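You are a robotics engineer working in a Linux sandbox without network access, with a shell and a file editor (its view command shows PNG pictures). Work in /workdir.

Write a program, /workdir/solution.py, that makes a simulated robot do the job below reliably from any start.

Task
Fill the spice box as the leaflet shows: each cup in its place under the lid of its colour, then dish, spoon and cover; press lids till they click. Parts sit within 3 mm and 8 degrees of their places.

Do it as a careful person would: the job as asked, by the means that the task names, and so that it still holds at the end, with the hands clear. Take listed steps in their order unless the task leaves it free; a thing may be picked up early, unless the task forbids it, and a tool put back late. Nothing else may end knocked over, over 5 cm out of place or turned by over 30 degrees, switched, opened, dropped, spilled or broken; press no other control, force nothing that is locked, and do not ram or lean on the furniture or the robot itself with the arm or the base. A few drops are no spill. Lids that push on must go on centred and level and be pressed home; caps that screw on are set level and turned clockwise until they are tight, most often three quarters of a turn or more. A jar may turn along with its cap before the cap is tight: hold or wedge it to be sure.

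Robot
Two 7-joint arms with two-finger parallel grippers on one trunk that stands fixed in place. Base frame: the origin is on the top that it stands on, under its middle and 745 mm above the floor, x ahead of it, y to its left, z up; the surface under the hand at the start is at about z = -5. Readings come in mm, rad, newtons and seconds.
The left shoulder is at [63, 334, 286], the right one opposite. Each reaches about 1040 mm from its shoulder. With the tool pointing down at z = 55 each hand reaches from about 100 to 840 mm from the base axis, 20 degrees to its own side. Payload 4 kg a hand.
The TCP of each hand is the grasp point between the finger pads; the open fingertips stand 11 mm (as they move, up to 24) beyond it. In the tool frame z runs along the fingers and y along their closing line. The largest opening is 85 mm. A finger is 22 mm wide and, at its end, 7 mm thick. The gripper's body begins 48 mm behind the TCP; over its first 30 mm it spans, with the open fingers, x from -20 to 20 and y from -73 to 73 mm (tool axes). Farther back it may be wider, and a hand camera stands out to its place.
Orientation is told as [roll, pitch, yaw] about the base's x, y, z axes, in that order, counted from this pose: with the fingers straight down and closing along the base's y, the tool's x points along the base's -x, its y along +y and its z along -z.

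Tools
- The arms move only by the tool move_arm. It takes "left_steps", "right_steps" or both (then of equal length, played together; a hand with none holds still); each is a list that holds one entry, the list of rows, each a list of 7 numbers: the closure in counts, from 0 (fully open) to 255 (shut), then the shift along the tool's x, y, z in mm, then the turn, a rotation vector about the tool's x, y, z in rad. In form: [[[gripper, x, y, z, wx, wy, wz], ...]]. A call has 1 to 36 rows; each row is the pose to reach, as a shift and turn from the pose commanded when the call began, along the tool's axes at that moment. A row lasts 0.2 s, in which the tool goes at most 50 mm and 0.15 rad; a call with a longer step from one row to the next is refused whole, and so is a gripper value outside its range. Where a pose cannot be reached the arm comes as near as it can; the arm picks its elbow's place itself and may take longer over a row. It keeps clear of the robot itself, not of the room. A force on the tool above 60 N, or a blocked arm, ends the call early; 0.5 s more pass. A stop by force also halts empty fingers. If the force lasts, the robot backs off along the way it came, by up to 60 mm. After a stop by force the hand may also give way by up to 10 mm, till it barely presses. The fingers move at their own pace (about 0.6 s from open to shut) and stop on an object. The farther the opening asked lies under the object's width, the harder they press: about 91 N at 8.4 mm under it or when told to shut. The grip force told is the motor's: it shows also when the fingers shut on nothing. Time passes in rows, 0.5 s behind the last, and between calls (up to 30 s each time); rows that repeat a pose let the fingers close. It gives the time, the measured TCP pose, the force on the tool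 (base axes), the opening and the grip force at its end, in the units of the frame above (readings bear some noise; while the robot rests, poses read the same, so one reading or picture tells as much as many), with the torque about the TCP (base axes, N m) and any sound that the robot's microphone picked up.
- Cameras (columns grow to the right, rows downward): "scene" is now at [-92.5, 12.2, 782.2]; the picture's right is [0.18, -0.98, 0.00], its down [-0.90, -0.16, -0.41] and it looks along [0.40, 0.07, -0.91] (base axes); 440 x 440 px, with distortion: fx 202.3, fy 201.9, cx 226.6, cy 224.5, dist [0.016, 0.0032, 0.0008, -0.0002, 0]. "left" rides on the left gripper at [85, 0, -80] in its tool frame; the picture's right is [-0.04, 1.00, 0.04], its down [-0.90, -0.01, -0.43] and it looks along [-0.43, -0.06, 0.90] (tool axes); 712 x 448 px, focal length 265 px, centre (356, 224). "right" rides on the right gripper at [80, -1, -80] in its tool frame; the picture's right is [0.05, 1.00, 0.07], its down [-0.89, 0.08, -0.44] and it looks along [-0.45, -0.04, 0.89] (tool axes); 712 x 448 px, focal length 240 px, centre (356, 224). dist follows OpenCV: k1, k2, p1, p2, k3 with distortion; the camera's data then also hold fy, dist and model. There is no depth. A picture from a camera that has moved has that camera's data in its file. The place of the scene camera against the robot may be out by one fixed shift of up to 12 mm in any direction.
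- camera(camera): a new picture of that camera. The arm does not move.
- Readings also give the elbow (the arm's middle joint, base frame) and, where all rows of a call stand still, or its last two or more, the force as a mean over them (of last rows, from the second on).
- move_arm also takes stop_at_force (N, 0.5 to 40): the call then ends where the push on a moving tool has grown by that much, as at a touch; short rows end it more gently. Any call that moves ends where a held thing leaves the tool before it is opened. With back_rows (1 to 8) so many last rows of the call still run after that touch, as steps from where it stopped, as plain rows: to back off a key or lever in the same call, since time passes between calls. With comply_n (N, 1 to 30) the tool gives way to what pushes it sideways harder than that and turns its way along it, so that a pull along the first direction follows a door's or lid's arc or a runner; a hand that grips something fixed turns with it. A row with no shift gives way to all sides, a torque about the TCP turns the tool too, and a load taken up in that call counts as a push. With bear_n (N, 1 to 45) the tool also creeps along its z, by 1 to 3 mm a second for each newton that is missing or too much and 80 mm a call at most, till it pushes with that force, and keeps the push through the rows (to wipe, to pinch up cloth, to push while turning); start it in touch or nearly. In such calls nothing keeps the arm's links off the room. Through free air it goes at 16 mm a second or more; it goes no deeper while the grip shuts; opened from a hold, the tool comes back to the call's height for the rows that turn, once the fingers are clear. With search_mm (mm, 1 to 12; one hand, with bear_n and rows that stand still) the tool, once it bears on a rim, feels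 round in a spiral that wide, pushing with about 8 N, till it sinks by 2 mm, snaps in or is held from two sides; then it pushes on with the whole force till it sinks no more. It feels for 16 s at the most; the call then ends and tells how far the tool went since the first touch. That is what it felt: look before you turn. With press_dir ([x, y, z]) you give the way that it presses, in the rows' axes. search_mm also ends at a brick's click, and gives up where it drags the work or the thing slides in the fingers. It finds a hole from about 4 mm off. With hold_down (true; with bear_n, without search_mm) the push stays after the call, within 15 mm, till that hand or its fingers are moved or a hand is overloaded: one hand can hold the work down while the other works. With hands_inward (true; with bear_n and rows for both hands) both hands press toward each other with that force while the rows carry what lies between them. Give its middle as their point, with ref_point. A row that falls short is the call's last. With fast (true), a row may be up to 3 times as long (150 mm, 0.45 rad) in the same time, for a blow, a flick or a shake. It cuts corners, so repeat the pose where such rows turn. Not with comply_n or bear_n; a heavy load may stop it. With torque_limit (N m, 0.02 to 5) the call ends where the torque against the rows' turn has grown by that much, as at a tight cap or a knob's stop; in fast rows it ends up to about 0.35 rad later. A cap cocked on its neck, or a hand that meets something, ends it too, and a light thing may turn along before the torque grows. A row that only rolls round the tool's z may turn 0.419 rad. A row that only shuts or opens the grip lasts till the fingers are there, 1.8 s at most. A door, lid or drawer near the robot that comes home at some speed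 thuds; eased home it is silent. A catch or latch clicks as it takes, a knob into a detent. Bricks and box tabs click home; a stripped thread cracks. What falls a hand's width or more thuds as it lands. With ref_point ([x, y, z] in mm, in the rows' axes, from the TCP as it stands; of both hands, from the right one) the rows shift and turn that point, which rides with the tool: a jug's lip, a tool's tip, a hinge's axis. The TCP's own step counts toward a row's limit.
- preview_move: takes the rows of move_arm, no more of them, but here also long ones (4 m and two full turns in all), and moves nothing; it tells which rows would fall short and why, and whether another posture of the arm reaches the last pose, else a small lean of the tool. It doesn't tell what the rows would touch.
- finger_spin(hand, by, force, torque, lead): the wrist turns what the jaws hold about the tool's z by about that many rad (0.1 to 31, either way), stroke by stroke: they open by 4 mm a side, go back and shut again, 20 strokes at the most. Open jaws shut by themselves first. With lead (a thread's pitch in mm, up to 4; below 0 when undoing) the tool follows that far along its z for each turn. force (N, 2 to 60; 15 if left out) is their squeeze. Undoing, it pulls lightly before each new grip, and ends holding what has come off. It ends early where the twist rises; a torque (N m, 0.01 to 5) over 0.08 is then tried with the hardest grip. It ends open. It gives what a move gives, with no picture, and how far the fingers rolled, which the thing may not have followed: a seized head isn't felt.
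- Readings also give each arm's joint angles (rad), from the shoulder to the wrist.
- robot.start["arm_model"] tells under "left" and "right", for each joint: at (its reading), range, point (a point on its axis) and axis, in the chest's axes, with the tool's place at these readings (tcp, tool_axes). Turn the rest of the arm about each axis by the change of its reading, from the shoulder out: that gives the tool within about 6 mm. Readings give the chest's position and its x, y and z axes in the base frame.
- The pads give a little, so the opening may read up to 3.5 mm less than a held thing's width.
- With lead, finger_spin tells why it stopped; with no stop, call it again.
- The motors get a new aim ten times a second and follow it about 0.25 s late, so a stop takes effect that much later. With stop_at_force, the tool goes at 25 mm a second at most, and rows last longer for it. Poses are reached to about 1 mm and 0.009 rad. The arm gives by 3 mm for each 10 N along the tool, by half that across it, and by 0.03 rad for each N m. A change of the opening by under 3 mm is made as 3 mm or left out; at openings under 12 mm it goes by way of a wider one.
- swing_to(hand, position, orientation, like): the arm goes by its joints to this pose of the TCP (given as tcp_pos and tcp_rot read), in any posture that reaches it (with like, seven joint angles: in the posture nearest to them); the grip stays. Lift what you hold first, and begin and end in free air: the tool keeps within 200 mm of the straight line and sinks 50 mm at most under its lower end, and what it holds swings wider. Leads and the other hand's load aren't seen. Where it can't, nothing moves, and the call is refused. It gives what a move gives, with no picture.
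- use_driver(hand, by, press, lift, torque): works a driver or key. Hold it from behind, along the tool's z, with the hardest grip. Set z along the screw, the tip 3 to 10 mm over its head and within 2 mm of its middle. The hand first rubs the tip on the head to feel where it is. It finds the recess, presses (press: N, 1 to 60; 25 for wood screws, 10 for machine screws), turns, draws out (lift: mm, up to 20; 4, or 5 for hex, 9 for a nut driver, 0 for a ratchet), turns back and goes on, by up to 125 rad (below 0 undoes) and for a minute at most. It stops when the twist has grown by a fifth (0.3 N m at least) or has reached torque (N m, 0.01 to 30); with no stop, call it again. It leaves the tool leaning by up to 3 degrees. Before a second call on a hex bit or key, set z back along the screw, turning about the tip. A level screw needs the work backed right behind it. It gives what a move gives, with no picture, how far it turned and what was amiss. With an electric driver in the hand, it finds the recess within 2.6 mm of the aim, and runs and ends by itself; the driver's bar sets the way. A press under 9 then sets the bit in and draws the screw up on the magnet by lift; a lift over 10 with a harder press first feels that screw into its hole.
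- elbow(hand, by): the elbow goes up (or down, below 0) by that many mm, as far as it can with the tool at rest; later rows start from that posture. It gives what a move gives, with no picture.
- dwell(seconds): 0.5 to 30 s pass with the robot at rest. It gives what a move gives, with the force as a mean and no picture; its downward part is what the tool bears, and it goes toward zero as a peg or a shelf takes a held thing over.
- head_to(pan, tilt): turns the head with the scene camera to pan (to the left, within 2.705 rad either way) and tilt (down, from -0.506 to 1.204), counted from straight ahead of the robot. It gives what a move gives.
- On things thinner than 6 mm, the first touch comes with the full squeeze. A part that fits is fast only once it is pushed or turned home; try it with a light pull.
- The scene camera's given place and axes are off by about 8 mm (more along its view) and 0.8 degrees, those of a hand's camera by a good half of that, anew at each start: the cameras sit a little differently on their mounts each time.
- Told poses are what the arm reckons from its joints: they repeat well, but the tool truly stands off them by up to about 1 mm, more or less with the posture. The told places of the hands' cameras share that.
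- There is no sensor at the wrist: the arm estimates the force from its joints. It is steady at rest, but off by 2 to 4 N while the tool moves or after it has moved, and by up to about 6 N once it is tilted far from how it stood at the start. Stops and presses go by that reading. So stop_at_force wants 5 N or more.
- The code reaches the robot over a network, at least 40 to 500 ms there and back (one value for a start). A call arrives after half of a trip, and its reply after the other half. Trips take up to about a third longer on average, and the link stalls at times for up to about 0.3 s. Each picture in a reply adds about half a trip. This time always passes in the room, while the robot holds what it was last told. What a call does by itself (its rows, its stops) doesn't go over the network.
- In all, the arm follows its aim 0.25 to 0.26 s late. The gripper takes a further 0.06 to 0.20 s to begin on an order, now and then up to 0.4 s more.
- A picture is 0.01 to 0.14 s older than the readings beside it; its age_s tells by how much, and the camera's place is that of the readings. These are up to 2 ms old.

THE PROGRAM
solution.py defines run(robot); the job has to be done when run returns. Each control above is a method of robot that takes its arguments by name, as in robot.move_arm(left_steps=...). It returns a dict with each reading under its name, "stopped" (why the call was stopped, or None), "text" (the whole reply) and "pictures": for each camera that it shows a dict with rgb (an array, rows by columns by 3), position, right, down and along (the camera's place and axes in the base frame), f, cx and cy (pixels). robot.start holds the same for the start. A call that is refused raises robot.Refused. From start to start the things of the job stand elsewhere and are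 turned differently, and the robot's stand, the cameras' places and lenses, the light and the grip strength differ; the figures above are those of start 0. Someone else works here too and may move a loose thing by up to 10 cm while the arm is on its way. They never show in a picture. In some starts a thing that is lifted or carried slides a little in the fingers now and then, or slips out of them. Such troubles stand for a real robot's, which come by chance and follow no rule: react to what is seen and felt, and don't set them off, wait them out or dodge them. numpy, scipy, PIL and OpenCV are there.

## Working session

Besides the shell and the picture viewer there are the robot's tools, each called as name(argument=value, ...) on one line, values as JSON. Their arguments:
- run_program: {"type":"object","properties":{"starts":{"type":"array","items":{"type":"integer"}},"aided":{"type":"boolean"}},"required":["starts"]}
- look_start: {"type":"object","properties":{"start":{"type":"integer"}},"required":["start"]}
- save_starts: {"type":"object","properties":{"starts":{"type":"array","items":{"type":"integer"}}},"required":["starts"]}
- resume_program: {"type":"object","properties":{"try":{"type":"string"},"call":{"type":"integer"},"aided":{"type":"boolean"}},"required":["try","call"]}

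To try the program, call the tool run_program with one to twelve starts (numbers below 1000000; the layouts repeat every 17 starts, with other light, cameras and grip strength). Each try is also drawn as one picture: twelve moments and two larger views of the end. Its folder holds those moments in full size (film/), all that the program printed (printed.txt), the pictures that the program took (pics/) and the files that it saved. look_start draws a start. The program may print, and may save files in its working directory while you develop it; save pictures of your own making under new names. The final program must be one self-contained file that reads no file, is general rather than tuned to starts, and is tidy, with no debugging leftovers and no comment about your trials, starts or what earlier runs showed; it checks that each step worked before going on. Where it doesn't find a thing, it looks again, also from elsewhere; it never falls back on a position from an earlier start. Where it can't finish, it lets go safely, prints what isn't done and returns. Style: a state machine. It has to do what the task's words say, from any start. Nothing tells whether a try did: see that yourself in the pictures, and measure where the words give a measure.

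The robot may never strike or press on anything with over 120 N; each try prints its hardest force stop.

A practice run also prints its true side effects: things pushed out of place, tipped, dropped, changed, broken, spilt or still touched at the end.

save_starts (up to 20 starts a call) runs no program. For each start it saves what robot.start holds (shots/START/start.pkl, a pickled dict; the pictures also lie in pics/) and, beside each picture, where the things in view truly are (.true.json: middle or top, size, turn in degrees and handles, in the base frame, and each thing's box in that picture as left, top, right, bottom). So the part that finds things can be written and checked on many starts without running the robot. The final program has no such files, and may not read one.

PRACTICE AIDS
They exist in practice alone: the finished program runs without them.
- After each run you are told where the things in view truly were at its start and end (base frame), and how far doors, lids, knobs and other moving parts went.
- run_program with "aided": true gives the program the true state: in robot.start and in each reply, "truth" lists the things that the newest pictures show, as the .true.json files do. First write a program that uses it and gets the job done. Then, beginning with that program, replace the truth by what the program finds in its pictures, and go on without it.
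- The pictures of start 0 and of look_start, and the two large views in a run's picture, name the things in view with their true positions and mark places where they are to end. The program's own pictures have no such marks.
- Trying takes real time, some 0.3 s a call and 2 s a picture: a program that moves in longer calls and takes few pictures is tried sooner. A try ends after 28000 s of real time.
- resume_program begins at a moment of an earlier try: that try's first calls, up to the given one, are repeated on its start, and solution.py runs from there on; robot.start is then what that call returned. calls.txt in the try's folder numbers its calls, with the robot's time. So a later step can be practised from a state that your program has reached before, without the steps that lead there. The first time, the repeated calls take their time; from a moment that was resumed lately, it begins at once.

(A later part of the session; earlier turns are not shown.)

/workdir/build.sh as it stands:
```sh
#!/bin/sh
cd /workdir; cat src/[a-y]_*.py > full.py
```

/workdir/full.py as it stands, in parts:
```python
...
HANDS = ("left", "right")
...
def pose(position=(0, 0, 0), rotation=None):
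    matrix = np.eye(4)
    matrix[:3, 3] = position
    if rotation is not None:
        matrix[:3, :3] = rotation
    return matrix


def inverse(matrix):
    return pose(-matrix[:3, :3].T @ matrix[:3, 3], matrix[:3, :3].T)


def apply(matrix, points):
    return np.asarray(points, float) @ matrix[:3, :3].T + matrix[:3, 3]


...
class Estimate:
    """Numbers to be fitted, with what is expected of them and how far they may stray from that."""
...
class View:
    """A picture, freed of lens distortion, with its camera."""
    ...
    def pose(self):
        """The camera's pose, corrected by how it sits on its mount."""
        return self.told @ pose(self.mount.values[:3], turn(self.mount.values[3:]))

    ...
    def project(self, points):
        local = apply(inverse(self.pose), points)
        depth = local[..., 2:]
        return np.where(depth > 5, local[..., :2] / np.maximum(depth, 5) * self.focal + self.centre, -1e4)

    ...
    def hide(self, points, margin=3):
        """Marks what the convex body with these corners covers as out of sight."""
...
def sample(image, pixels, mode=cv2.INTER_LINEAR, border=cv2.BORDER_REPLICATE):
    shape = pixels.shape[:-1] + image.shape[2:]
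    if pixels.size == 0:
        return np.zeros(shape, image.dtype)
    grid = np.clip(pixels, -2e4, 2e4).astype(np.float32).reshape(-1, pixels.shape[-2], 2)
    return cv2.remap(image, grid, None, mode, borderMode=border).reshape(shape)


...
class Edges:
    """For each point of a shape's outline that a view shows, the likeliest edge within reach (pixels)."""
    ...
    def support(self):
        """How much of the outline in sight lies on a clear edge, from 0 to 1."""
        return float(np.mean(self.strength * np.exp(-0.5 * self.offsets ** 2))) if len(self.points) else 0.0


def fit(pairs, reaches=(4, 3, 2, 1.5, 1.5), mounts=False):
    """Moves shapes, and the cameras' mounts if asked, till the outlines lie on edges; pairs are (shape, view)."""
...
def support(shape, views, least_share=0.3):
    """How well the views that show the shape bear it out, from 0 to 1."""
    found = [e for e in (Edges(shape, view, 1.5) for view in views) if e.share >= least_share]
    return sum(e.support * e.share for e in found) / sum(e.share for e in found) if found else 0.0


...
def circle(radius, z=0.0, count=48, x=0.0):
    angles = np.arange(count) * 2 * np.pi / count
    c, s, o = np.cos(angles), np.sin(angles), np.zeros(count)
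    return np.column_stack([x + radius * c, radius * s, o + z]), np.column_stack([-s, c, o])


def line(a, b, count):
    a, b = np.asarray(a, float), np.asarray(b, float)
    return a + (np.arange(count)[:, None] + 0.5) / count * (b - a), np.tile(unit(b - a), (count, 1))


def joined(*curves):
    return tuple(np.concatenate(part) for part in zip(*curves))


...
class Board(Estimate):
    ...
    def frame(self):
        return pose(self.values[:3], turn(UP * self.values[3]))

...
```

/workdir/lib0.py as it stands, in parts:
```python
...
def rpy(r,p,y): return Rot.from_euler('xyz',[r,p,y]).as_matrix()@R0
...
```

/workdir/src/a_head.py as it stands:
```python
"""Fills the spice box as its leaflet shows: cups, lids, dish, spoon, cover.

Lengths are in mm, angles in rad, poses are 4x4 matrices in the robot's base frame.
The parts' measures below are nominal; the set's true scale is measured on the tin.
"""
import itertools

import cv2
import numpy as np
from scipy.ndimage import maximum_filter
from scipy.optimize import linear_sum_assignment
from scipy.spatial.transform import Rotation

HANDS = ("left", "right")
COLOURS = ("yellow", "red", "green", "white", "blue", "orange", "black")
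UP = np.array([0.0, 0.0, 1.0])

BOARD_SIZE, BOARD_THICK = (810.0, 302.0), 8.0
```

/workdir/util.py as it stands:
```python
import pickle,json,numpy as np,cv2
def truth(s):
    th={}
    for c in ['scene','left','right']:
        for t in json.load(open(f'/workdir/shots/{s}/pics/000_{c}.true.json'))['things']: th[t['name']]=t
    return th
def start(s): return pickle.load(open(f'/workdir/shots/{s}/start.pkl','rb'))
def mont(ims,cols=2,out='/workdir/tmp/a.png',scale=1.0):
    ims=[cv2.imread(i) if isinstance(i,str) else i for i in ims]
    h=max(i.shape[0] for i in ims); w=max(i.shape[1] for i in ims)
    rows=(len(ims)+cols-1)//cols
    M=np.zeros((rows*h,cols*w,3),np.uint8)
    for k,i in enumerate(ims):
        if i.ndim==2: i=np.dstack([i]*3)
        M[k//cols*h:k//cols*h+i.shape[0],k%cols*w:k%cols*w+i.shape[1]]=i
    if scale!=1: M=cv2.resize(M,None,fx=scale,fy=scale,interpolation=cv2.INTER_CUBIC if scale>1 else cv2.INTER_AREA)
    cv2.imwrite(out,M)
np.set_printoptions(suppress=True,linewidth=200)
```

View /workdir/tmp/a.png

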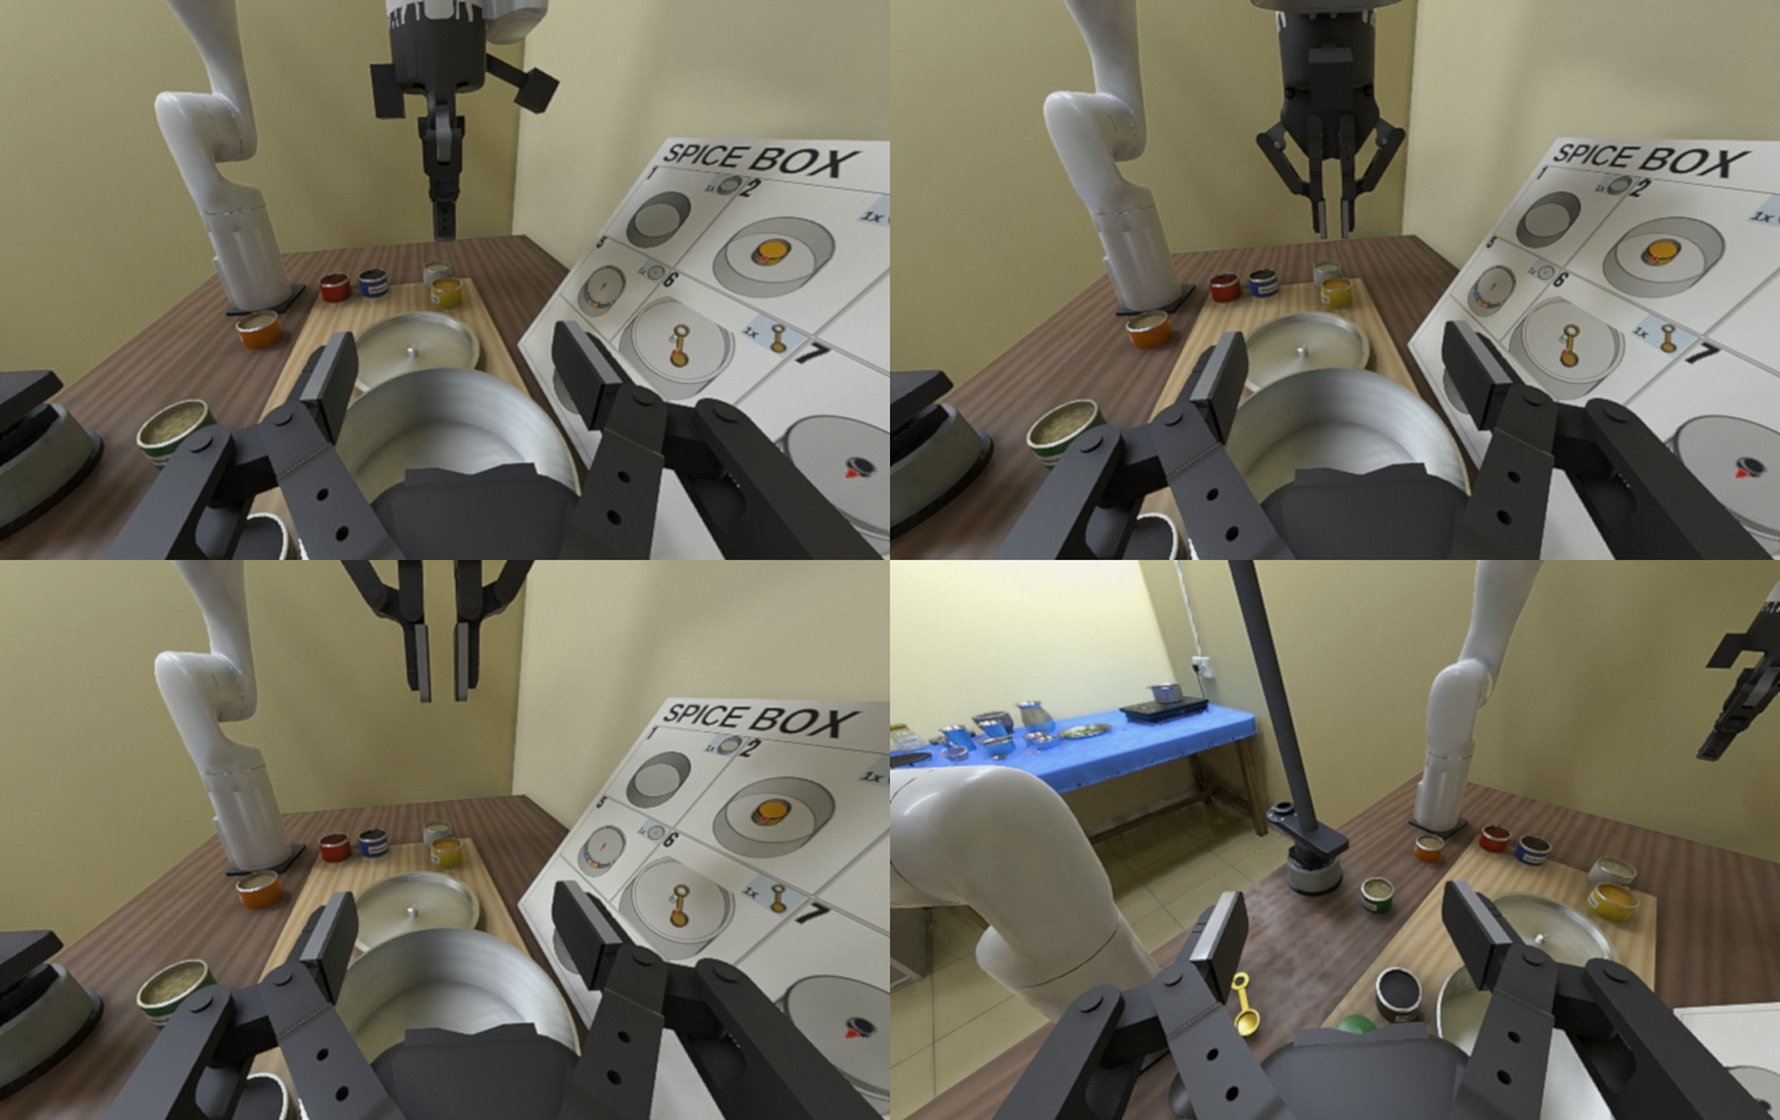

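```bash
cd /workdir; cat > src/f_body.py <<'EOF'


# ---------------------------------------------------------------- the robot's body

def tip_reach(opening):
    """How far the fingertips stand beyond the TCP."""
    return float(np.sqrt(57.5 ** 2 - (opening / 2 - 5.7) ** 2) - 33.6)


def prism(outline_yz, half_x):
    return np.array([[(x, y, z) for y, z in outline_yz] for x in (-half_x, half_x)], float)


def block(xs, half_y, zs):
    return np.array([[(x, -half_y, zs[0]), (x, half_y, zs[0]), (x, half_y, zs[1]), (x, -half_y, zs[1])] for x in xs], float)


def finger_solids(opening):
    """Fingers, links and palm as convex solids in the tool's frame, each given by its two end faces."""
    y, z = opening / 2, tip_reach(opening)
    elbow = (y + 25, z - 51)
    crank = (52 + 0.24 * y, -60 - 0.65 * y)
    side = [
        prism([(y, z), (y + 7.5, z), (y + 7.5, z - 38), (y, z - 38)], 11),
        prism([(y + 4, z - 7), (y + 12.5, z - 7), (y + 13.5, z - 36), (y + 4, z - 36)], 7.5),
        prism([(y + 2, z - 36), (y + 16, z - 36), (y + 30, z - 47), (y + 30, z - 57), (y + 2, z - 52)], 14),
        prism([(elbow[0] - 6, elbow[1]), (elbow[0] + 6, elbow[1] + 3), (crank[0] + 12, crank[1] - 12), (30, -92)], 14),
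        prism([(y + 1, z - 54), (y + 14, z - 54), (21, -80), (6, -80)], 19.5),
    ]
    return side + [solid * [1, -1, 1] for solid in side] + [block((-20, 20), 30, (-100, -62))]


def wrist_solids():
    """The gripper's housing and what is mounted on it."""
    housing = np.array([circle(42, z, 10)[0] for z in (-88, -200)])
    return [housing, block((66, 108), 22, (-108, -68)), block((40, 102), 48, (-175, -135)),
            block((-62, -30), 22, (-110, -66))]
EOF
./build.sh; cat > t2.py <<'EOF'
from util import *
from full import *
from lib0 import rpy
log=pickle.load(open('runs/011_start5/log.pkl','rb'))
ims=[]
for i,ax in ((0,0),(2,1),(3,1)):
    c,p,st=log[i]; v=View(p,Estimate(np.zeros(6),np.ones(6)))
    T=pose(st['left_tcp_pos'],rpy(*st['left_tcp_rot']))
    k=3 if i<3 else 7
    a=np.arange(600)/k-(90 if ax==0 else 300/k); z=np.arange(650)/k-650/k+35
    A,Z=np.meshgrid(a,z); P=np.dstack([A,A*0,Z] if ax==0 else [A*0+8,A,Z])
    im=np.clip(sample(v.rgb,v.project(apply(T,P)),cv2.INTER_CUBIC)[...,::-1]*1.6,0,255).astype(np.uint8)
    for s in finger_solids(st['left_width'])+wrist_solids():
        q=s.reshape(-1,3)[:,[ax,2]]; q=((q-[a[0],z[0]])*k).astype(np.int32)
        cv2.polylines(im,[cv2.convexHull(q)],True,(0,0,255),1)
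    ims.append(im)
c,p,st=log[4]; v=View(p,Estimate(np.zeros(6),np.ones(6)))
a=np.arange(600)-300.; z=600.-np.arange(650); A,Z=np.meshgrid(a,z)
im=sample(v.rgb,v.project(np.dstack([A,A*0,Z])))[...,::-1].copy(); im[::50]//=2; im[:,::50]//=2; ims.append(im)
for i,h in ((1,'left'),(4,'right')):
    c,p,st=log[i]; v=View(p,Estimate(np.zeros(6),np.ones(6)))
    T=pose(st[h+'_tcp_pos'],rpy(*st[h+'_tcp_rot']))
    for s in finger_solids(st[h+'_width']): v.hide(apply(T,s.reshape(-1,3)),0)
    im=v.rgb[...,::-1].copy(); im[...,2][v.free==0]+=60; ims.append(im[:,56:656])
mont(ims,3)
EOF
python3 t2.py
```

```text
(no output)
```

View /workdir/tmp/a.png

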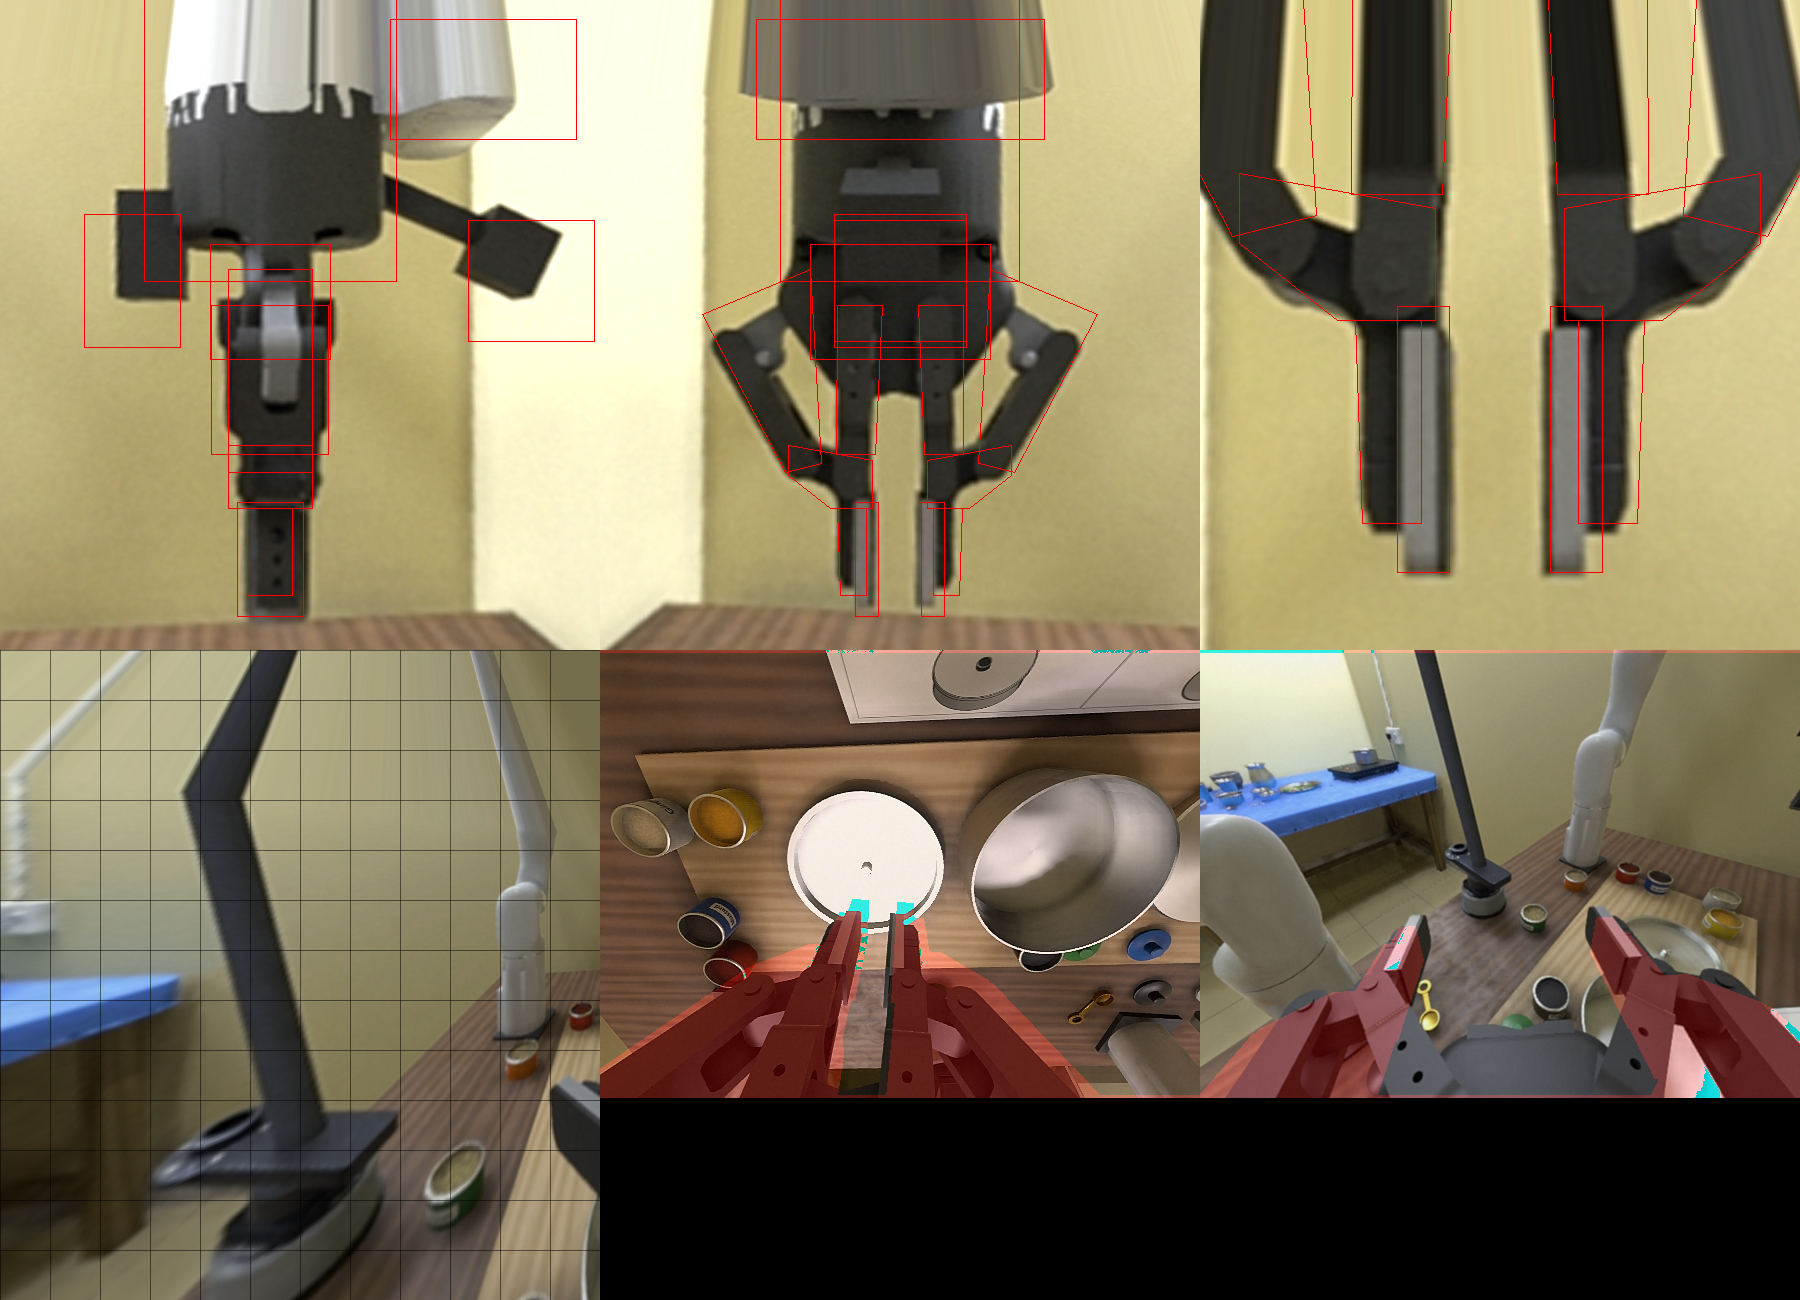

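```bash
cd /workdir; python3 - <<'EOF'
s=open('src/f_body.py').read()
s=s[:s.index('def finger_solids')]+'''def finger_solids(opening):
    """Fingers, links and palm as convex solids in the tool's frame, each given by its two end faces."""
    y, z = opening / 2, tip_reach(opening)
    side = [
        prism([(y, z), (y + 7, z), (y + 7, z - 38), (y, z - 38)], 11),
        prism([(y + 4, z - 6), (y + 12, z - 6), (y + 12, z - 38), (y + 4, z - 38)], 7.5),
        prism([(y + 1, z - 37), (y + 13, z - 37), (y + 26, z - 42), (y + 32, z - 52), (y + 1, z - 52)], 13.5),
        prism([(y + 19, z - 52), (y + 30, z - 47), (62 + y / 8, -66 - y / 2), (58 + y / 8, -74 - y / 2), (30, -88)], 14),
        prism([(y + 1, z - 56), (y + 13, z - 56), (20, -80), (7, -80)], 19),
    ]
    return side + [solid * [1, -1, 1] for solid in side] + [prism([(-14, -50), (14, -50), (40, -80), (-40, -80)], 15)]


def wrist_solids(lens):
    """The gripper's housing and what is mounted on it; lens is the camera's place in the tool's frame."""
    return [np.array([circle(38, z, 10)[0] for z in (-98, -200)]), block((-22, 16), 18, (-34, 2)) + lens,
            block((38, 86), 48, (-175, -130)), block((-54, -30), 22, (-118, -80))]
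'''
open('src/f_body.py','w').write(s)
EOF
cat >> src/d_shapes.py <<'EOF'


class Pads(Estimate):
    """The edges of the open finger pads, which tell how a camera sits on its hand."""

    def __init__(self, opening):
        super().__init__([opening], [0.3])

    def outline(self, view):
        curves = []
        for side in (-1, 1):
            near, far = side * 1e-3, side * PAD_THICK
            curves += [line((11, near, 0), (11, far, 0), 5), line((10, near, 0), (-10, near, 0), 14),
                       line((-11, near, -1), (-11, near, -36), 20), line((11, far, -1), (11, far, -36), 16)]
        return joined(*curves)

    def place(self, points, view):
        apart = np.sign(np.round(points[:, 1:2] * 1e3)) * [0, self.values[0] / 2, 0]
        return apply(view.tool, points + apart + [0, 0, tip_reach(self.values[0])])
EOF
python3 - <<'EOF'
s=open('/workdir/src/d_shapes.py').read()
s=s[:s.index('class Pads')]+'''class Pads(Estimate):
    """The edges of the open finger pads, which tell how a camera sits on its hand."""

    def __init__(self, opening):
        super().__init__([], [])
        y, z = opening / 2, tip_reach(opening)
        edges = joined(line((11, y, z), (11, y + PAD_THICK, z), 5), line((10, y, z), (-10, y, z), 14),
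                       line((-11, y, z - 1), (-11, y, z - 36), 20),
                       line((11, y + PAD_THICK, z - 1), (11, y + PAD_THICK, z - 36), 16))
        self.edges = joined(edges, [part * [1, -1, 1] for part in edges])

    def outline(self, view):
        return self.edges

    def place(self, points, view):
        return apply(view.tool, points)
'''
open('/workdir/src/d_shapes.py','w').write(s)
EOF
echo "PAD_THICK = 6.5" >> src/a_head.py
cat >> src/e_find.py <<'EOF'


def seat_camera(pads, views):
    """Corrects a hand camera's mount till the open finger pads lie where its pictures show them."""
    mount, trials = views[0].mount, []
    for shift in itertools.product(np.arange(-10, 11, 2.5), np.arange(-10, 11, 2.5), (-6, 0, 6)):
        mount.values[:] = (*shift, 0, 0, 0)
        edges = Edges(pads, views[0], 4)
        trials.append((np.mean(edges.strength * np.exp(-(edges.offsets / 4) ** 2)), shift))
    results = []
    for _, shift in sorted(trials)[-12:]:
        mount.values[:] = (*shift, 0, 0, 0)
        fit([(pads, view) for view in views], (6, 5, 4, 3, 2, 2, 1.5, 1.5), mounts=True)
        results.append((support(pads, views), tuple(mount.values)))
    quality, mount.values[:] = max(results)
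    return quality
EOF
./build.sh; cat > t3.py <<'EOF'
from util import *
from full import *
from lib0 import rpy
import time
ims=[];M=[];O=[]
for s in range(37):
  d=start(s)
  for h in HANDS:
    T=pose(d[h+'_tcp_pos'],rpy(*d[h+'_tcp_rot']))
    v=View(d['pictures'][h],Estimate(np.zeros(6),[4,4,5,.008,.008,.008]),T)
    P=Pads(d[h+'_width']); t=time.time(); q=seat_camera(P,[v]); t=time.time()-t
    M.append([*v.mount.values[:3],*np.degrees(v.mount.values[3:]),q,*apply(inverse(T),v.told[:3,3])]); e=Edges(P,v,2); O.append(e.offsets*(e.strength>.4))
    if s in (0,3,5,7,12,15) and h=='left':
        px=v.project(P.place(P.edges[0],v)); k=5
        for half in (px[:55],px[55:]):
            o=np.round(half.mean(0)-[32,55]).astype(int)
            im=cv2.resize(v.rgb[o[1]:o[1]+120,o[0]:o[0]+64,::-1],None,fx=k,fy=k,interpolation=cv2.INTER_CUBIC); im=(255*(im/255.)**.6).astype(np.uint8)
            for p in half: cv2.circle(im,tuple(np.round((p-o+.5)*k-.5).astype(int)),1,(0,0,255),-1)
            ims.append(im)
M=np.array(M); print(M.mean(0).round(2),M.std(0).round(2),M.min(0).round(2),M.max(0).round(2),t,sep='\n'); print(np.mean(O,0).round(1))
mont(ims,6)
EOF
python3 t3.py
```

```text
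[ -0.45   0.69  -0.41   0.02  -0.01  -0.03   0.8   79.16   0.4  -79.  ]
[2.88 2.91 5.48 0.11 0.16 0.24 0.07 3.07 3.71 2.53]
[ -6.96  -8.21 -12.54  -0.26  -0.34  -0.52   0.49  73.4   -5.7  -83.6 ]
[  5.58   7.44   9.38   0.23   0.36   0.62   0.89  85.2    6.79 -71.55]
0.25876832008361816Traceback (most recent call last):
  File "/workdir/t3.py", line 20, in <module>
    M=np.array(M); print(M.mean(0).round(2),M.std(0).round(2),M.min(0).round(2),M.max(0).round(2),t,sep='\n'); print(np.mean(O,0).round(1))
                                                                                                                     ~~~~~~~^^^^^
    return _methods._mean(a, axis=axis, dtype=dtype,
           ~~~~~~~~~~~~~~^^^^^^^^^^^^^^^^^^^^^^^^^^^
                          out=out, **kwargs)
                          ^^^^^^^^^^^^^^^^^^
    arr = asanyarray(a)
ValueError: setting an array element with a sequence. The requested array has an inhomogeneous shape after 1 dimensions. The detected shape was (74,) + inhomogeneous part.
```

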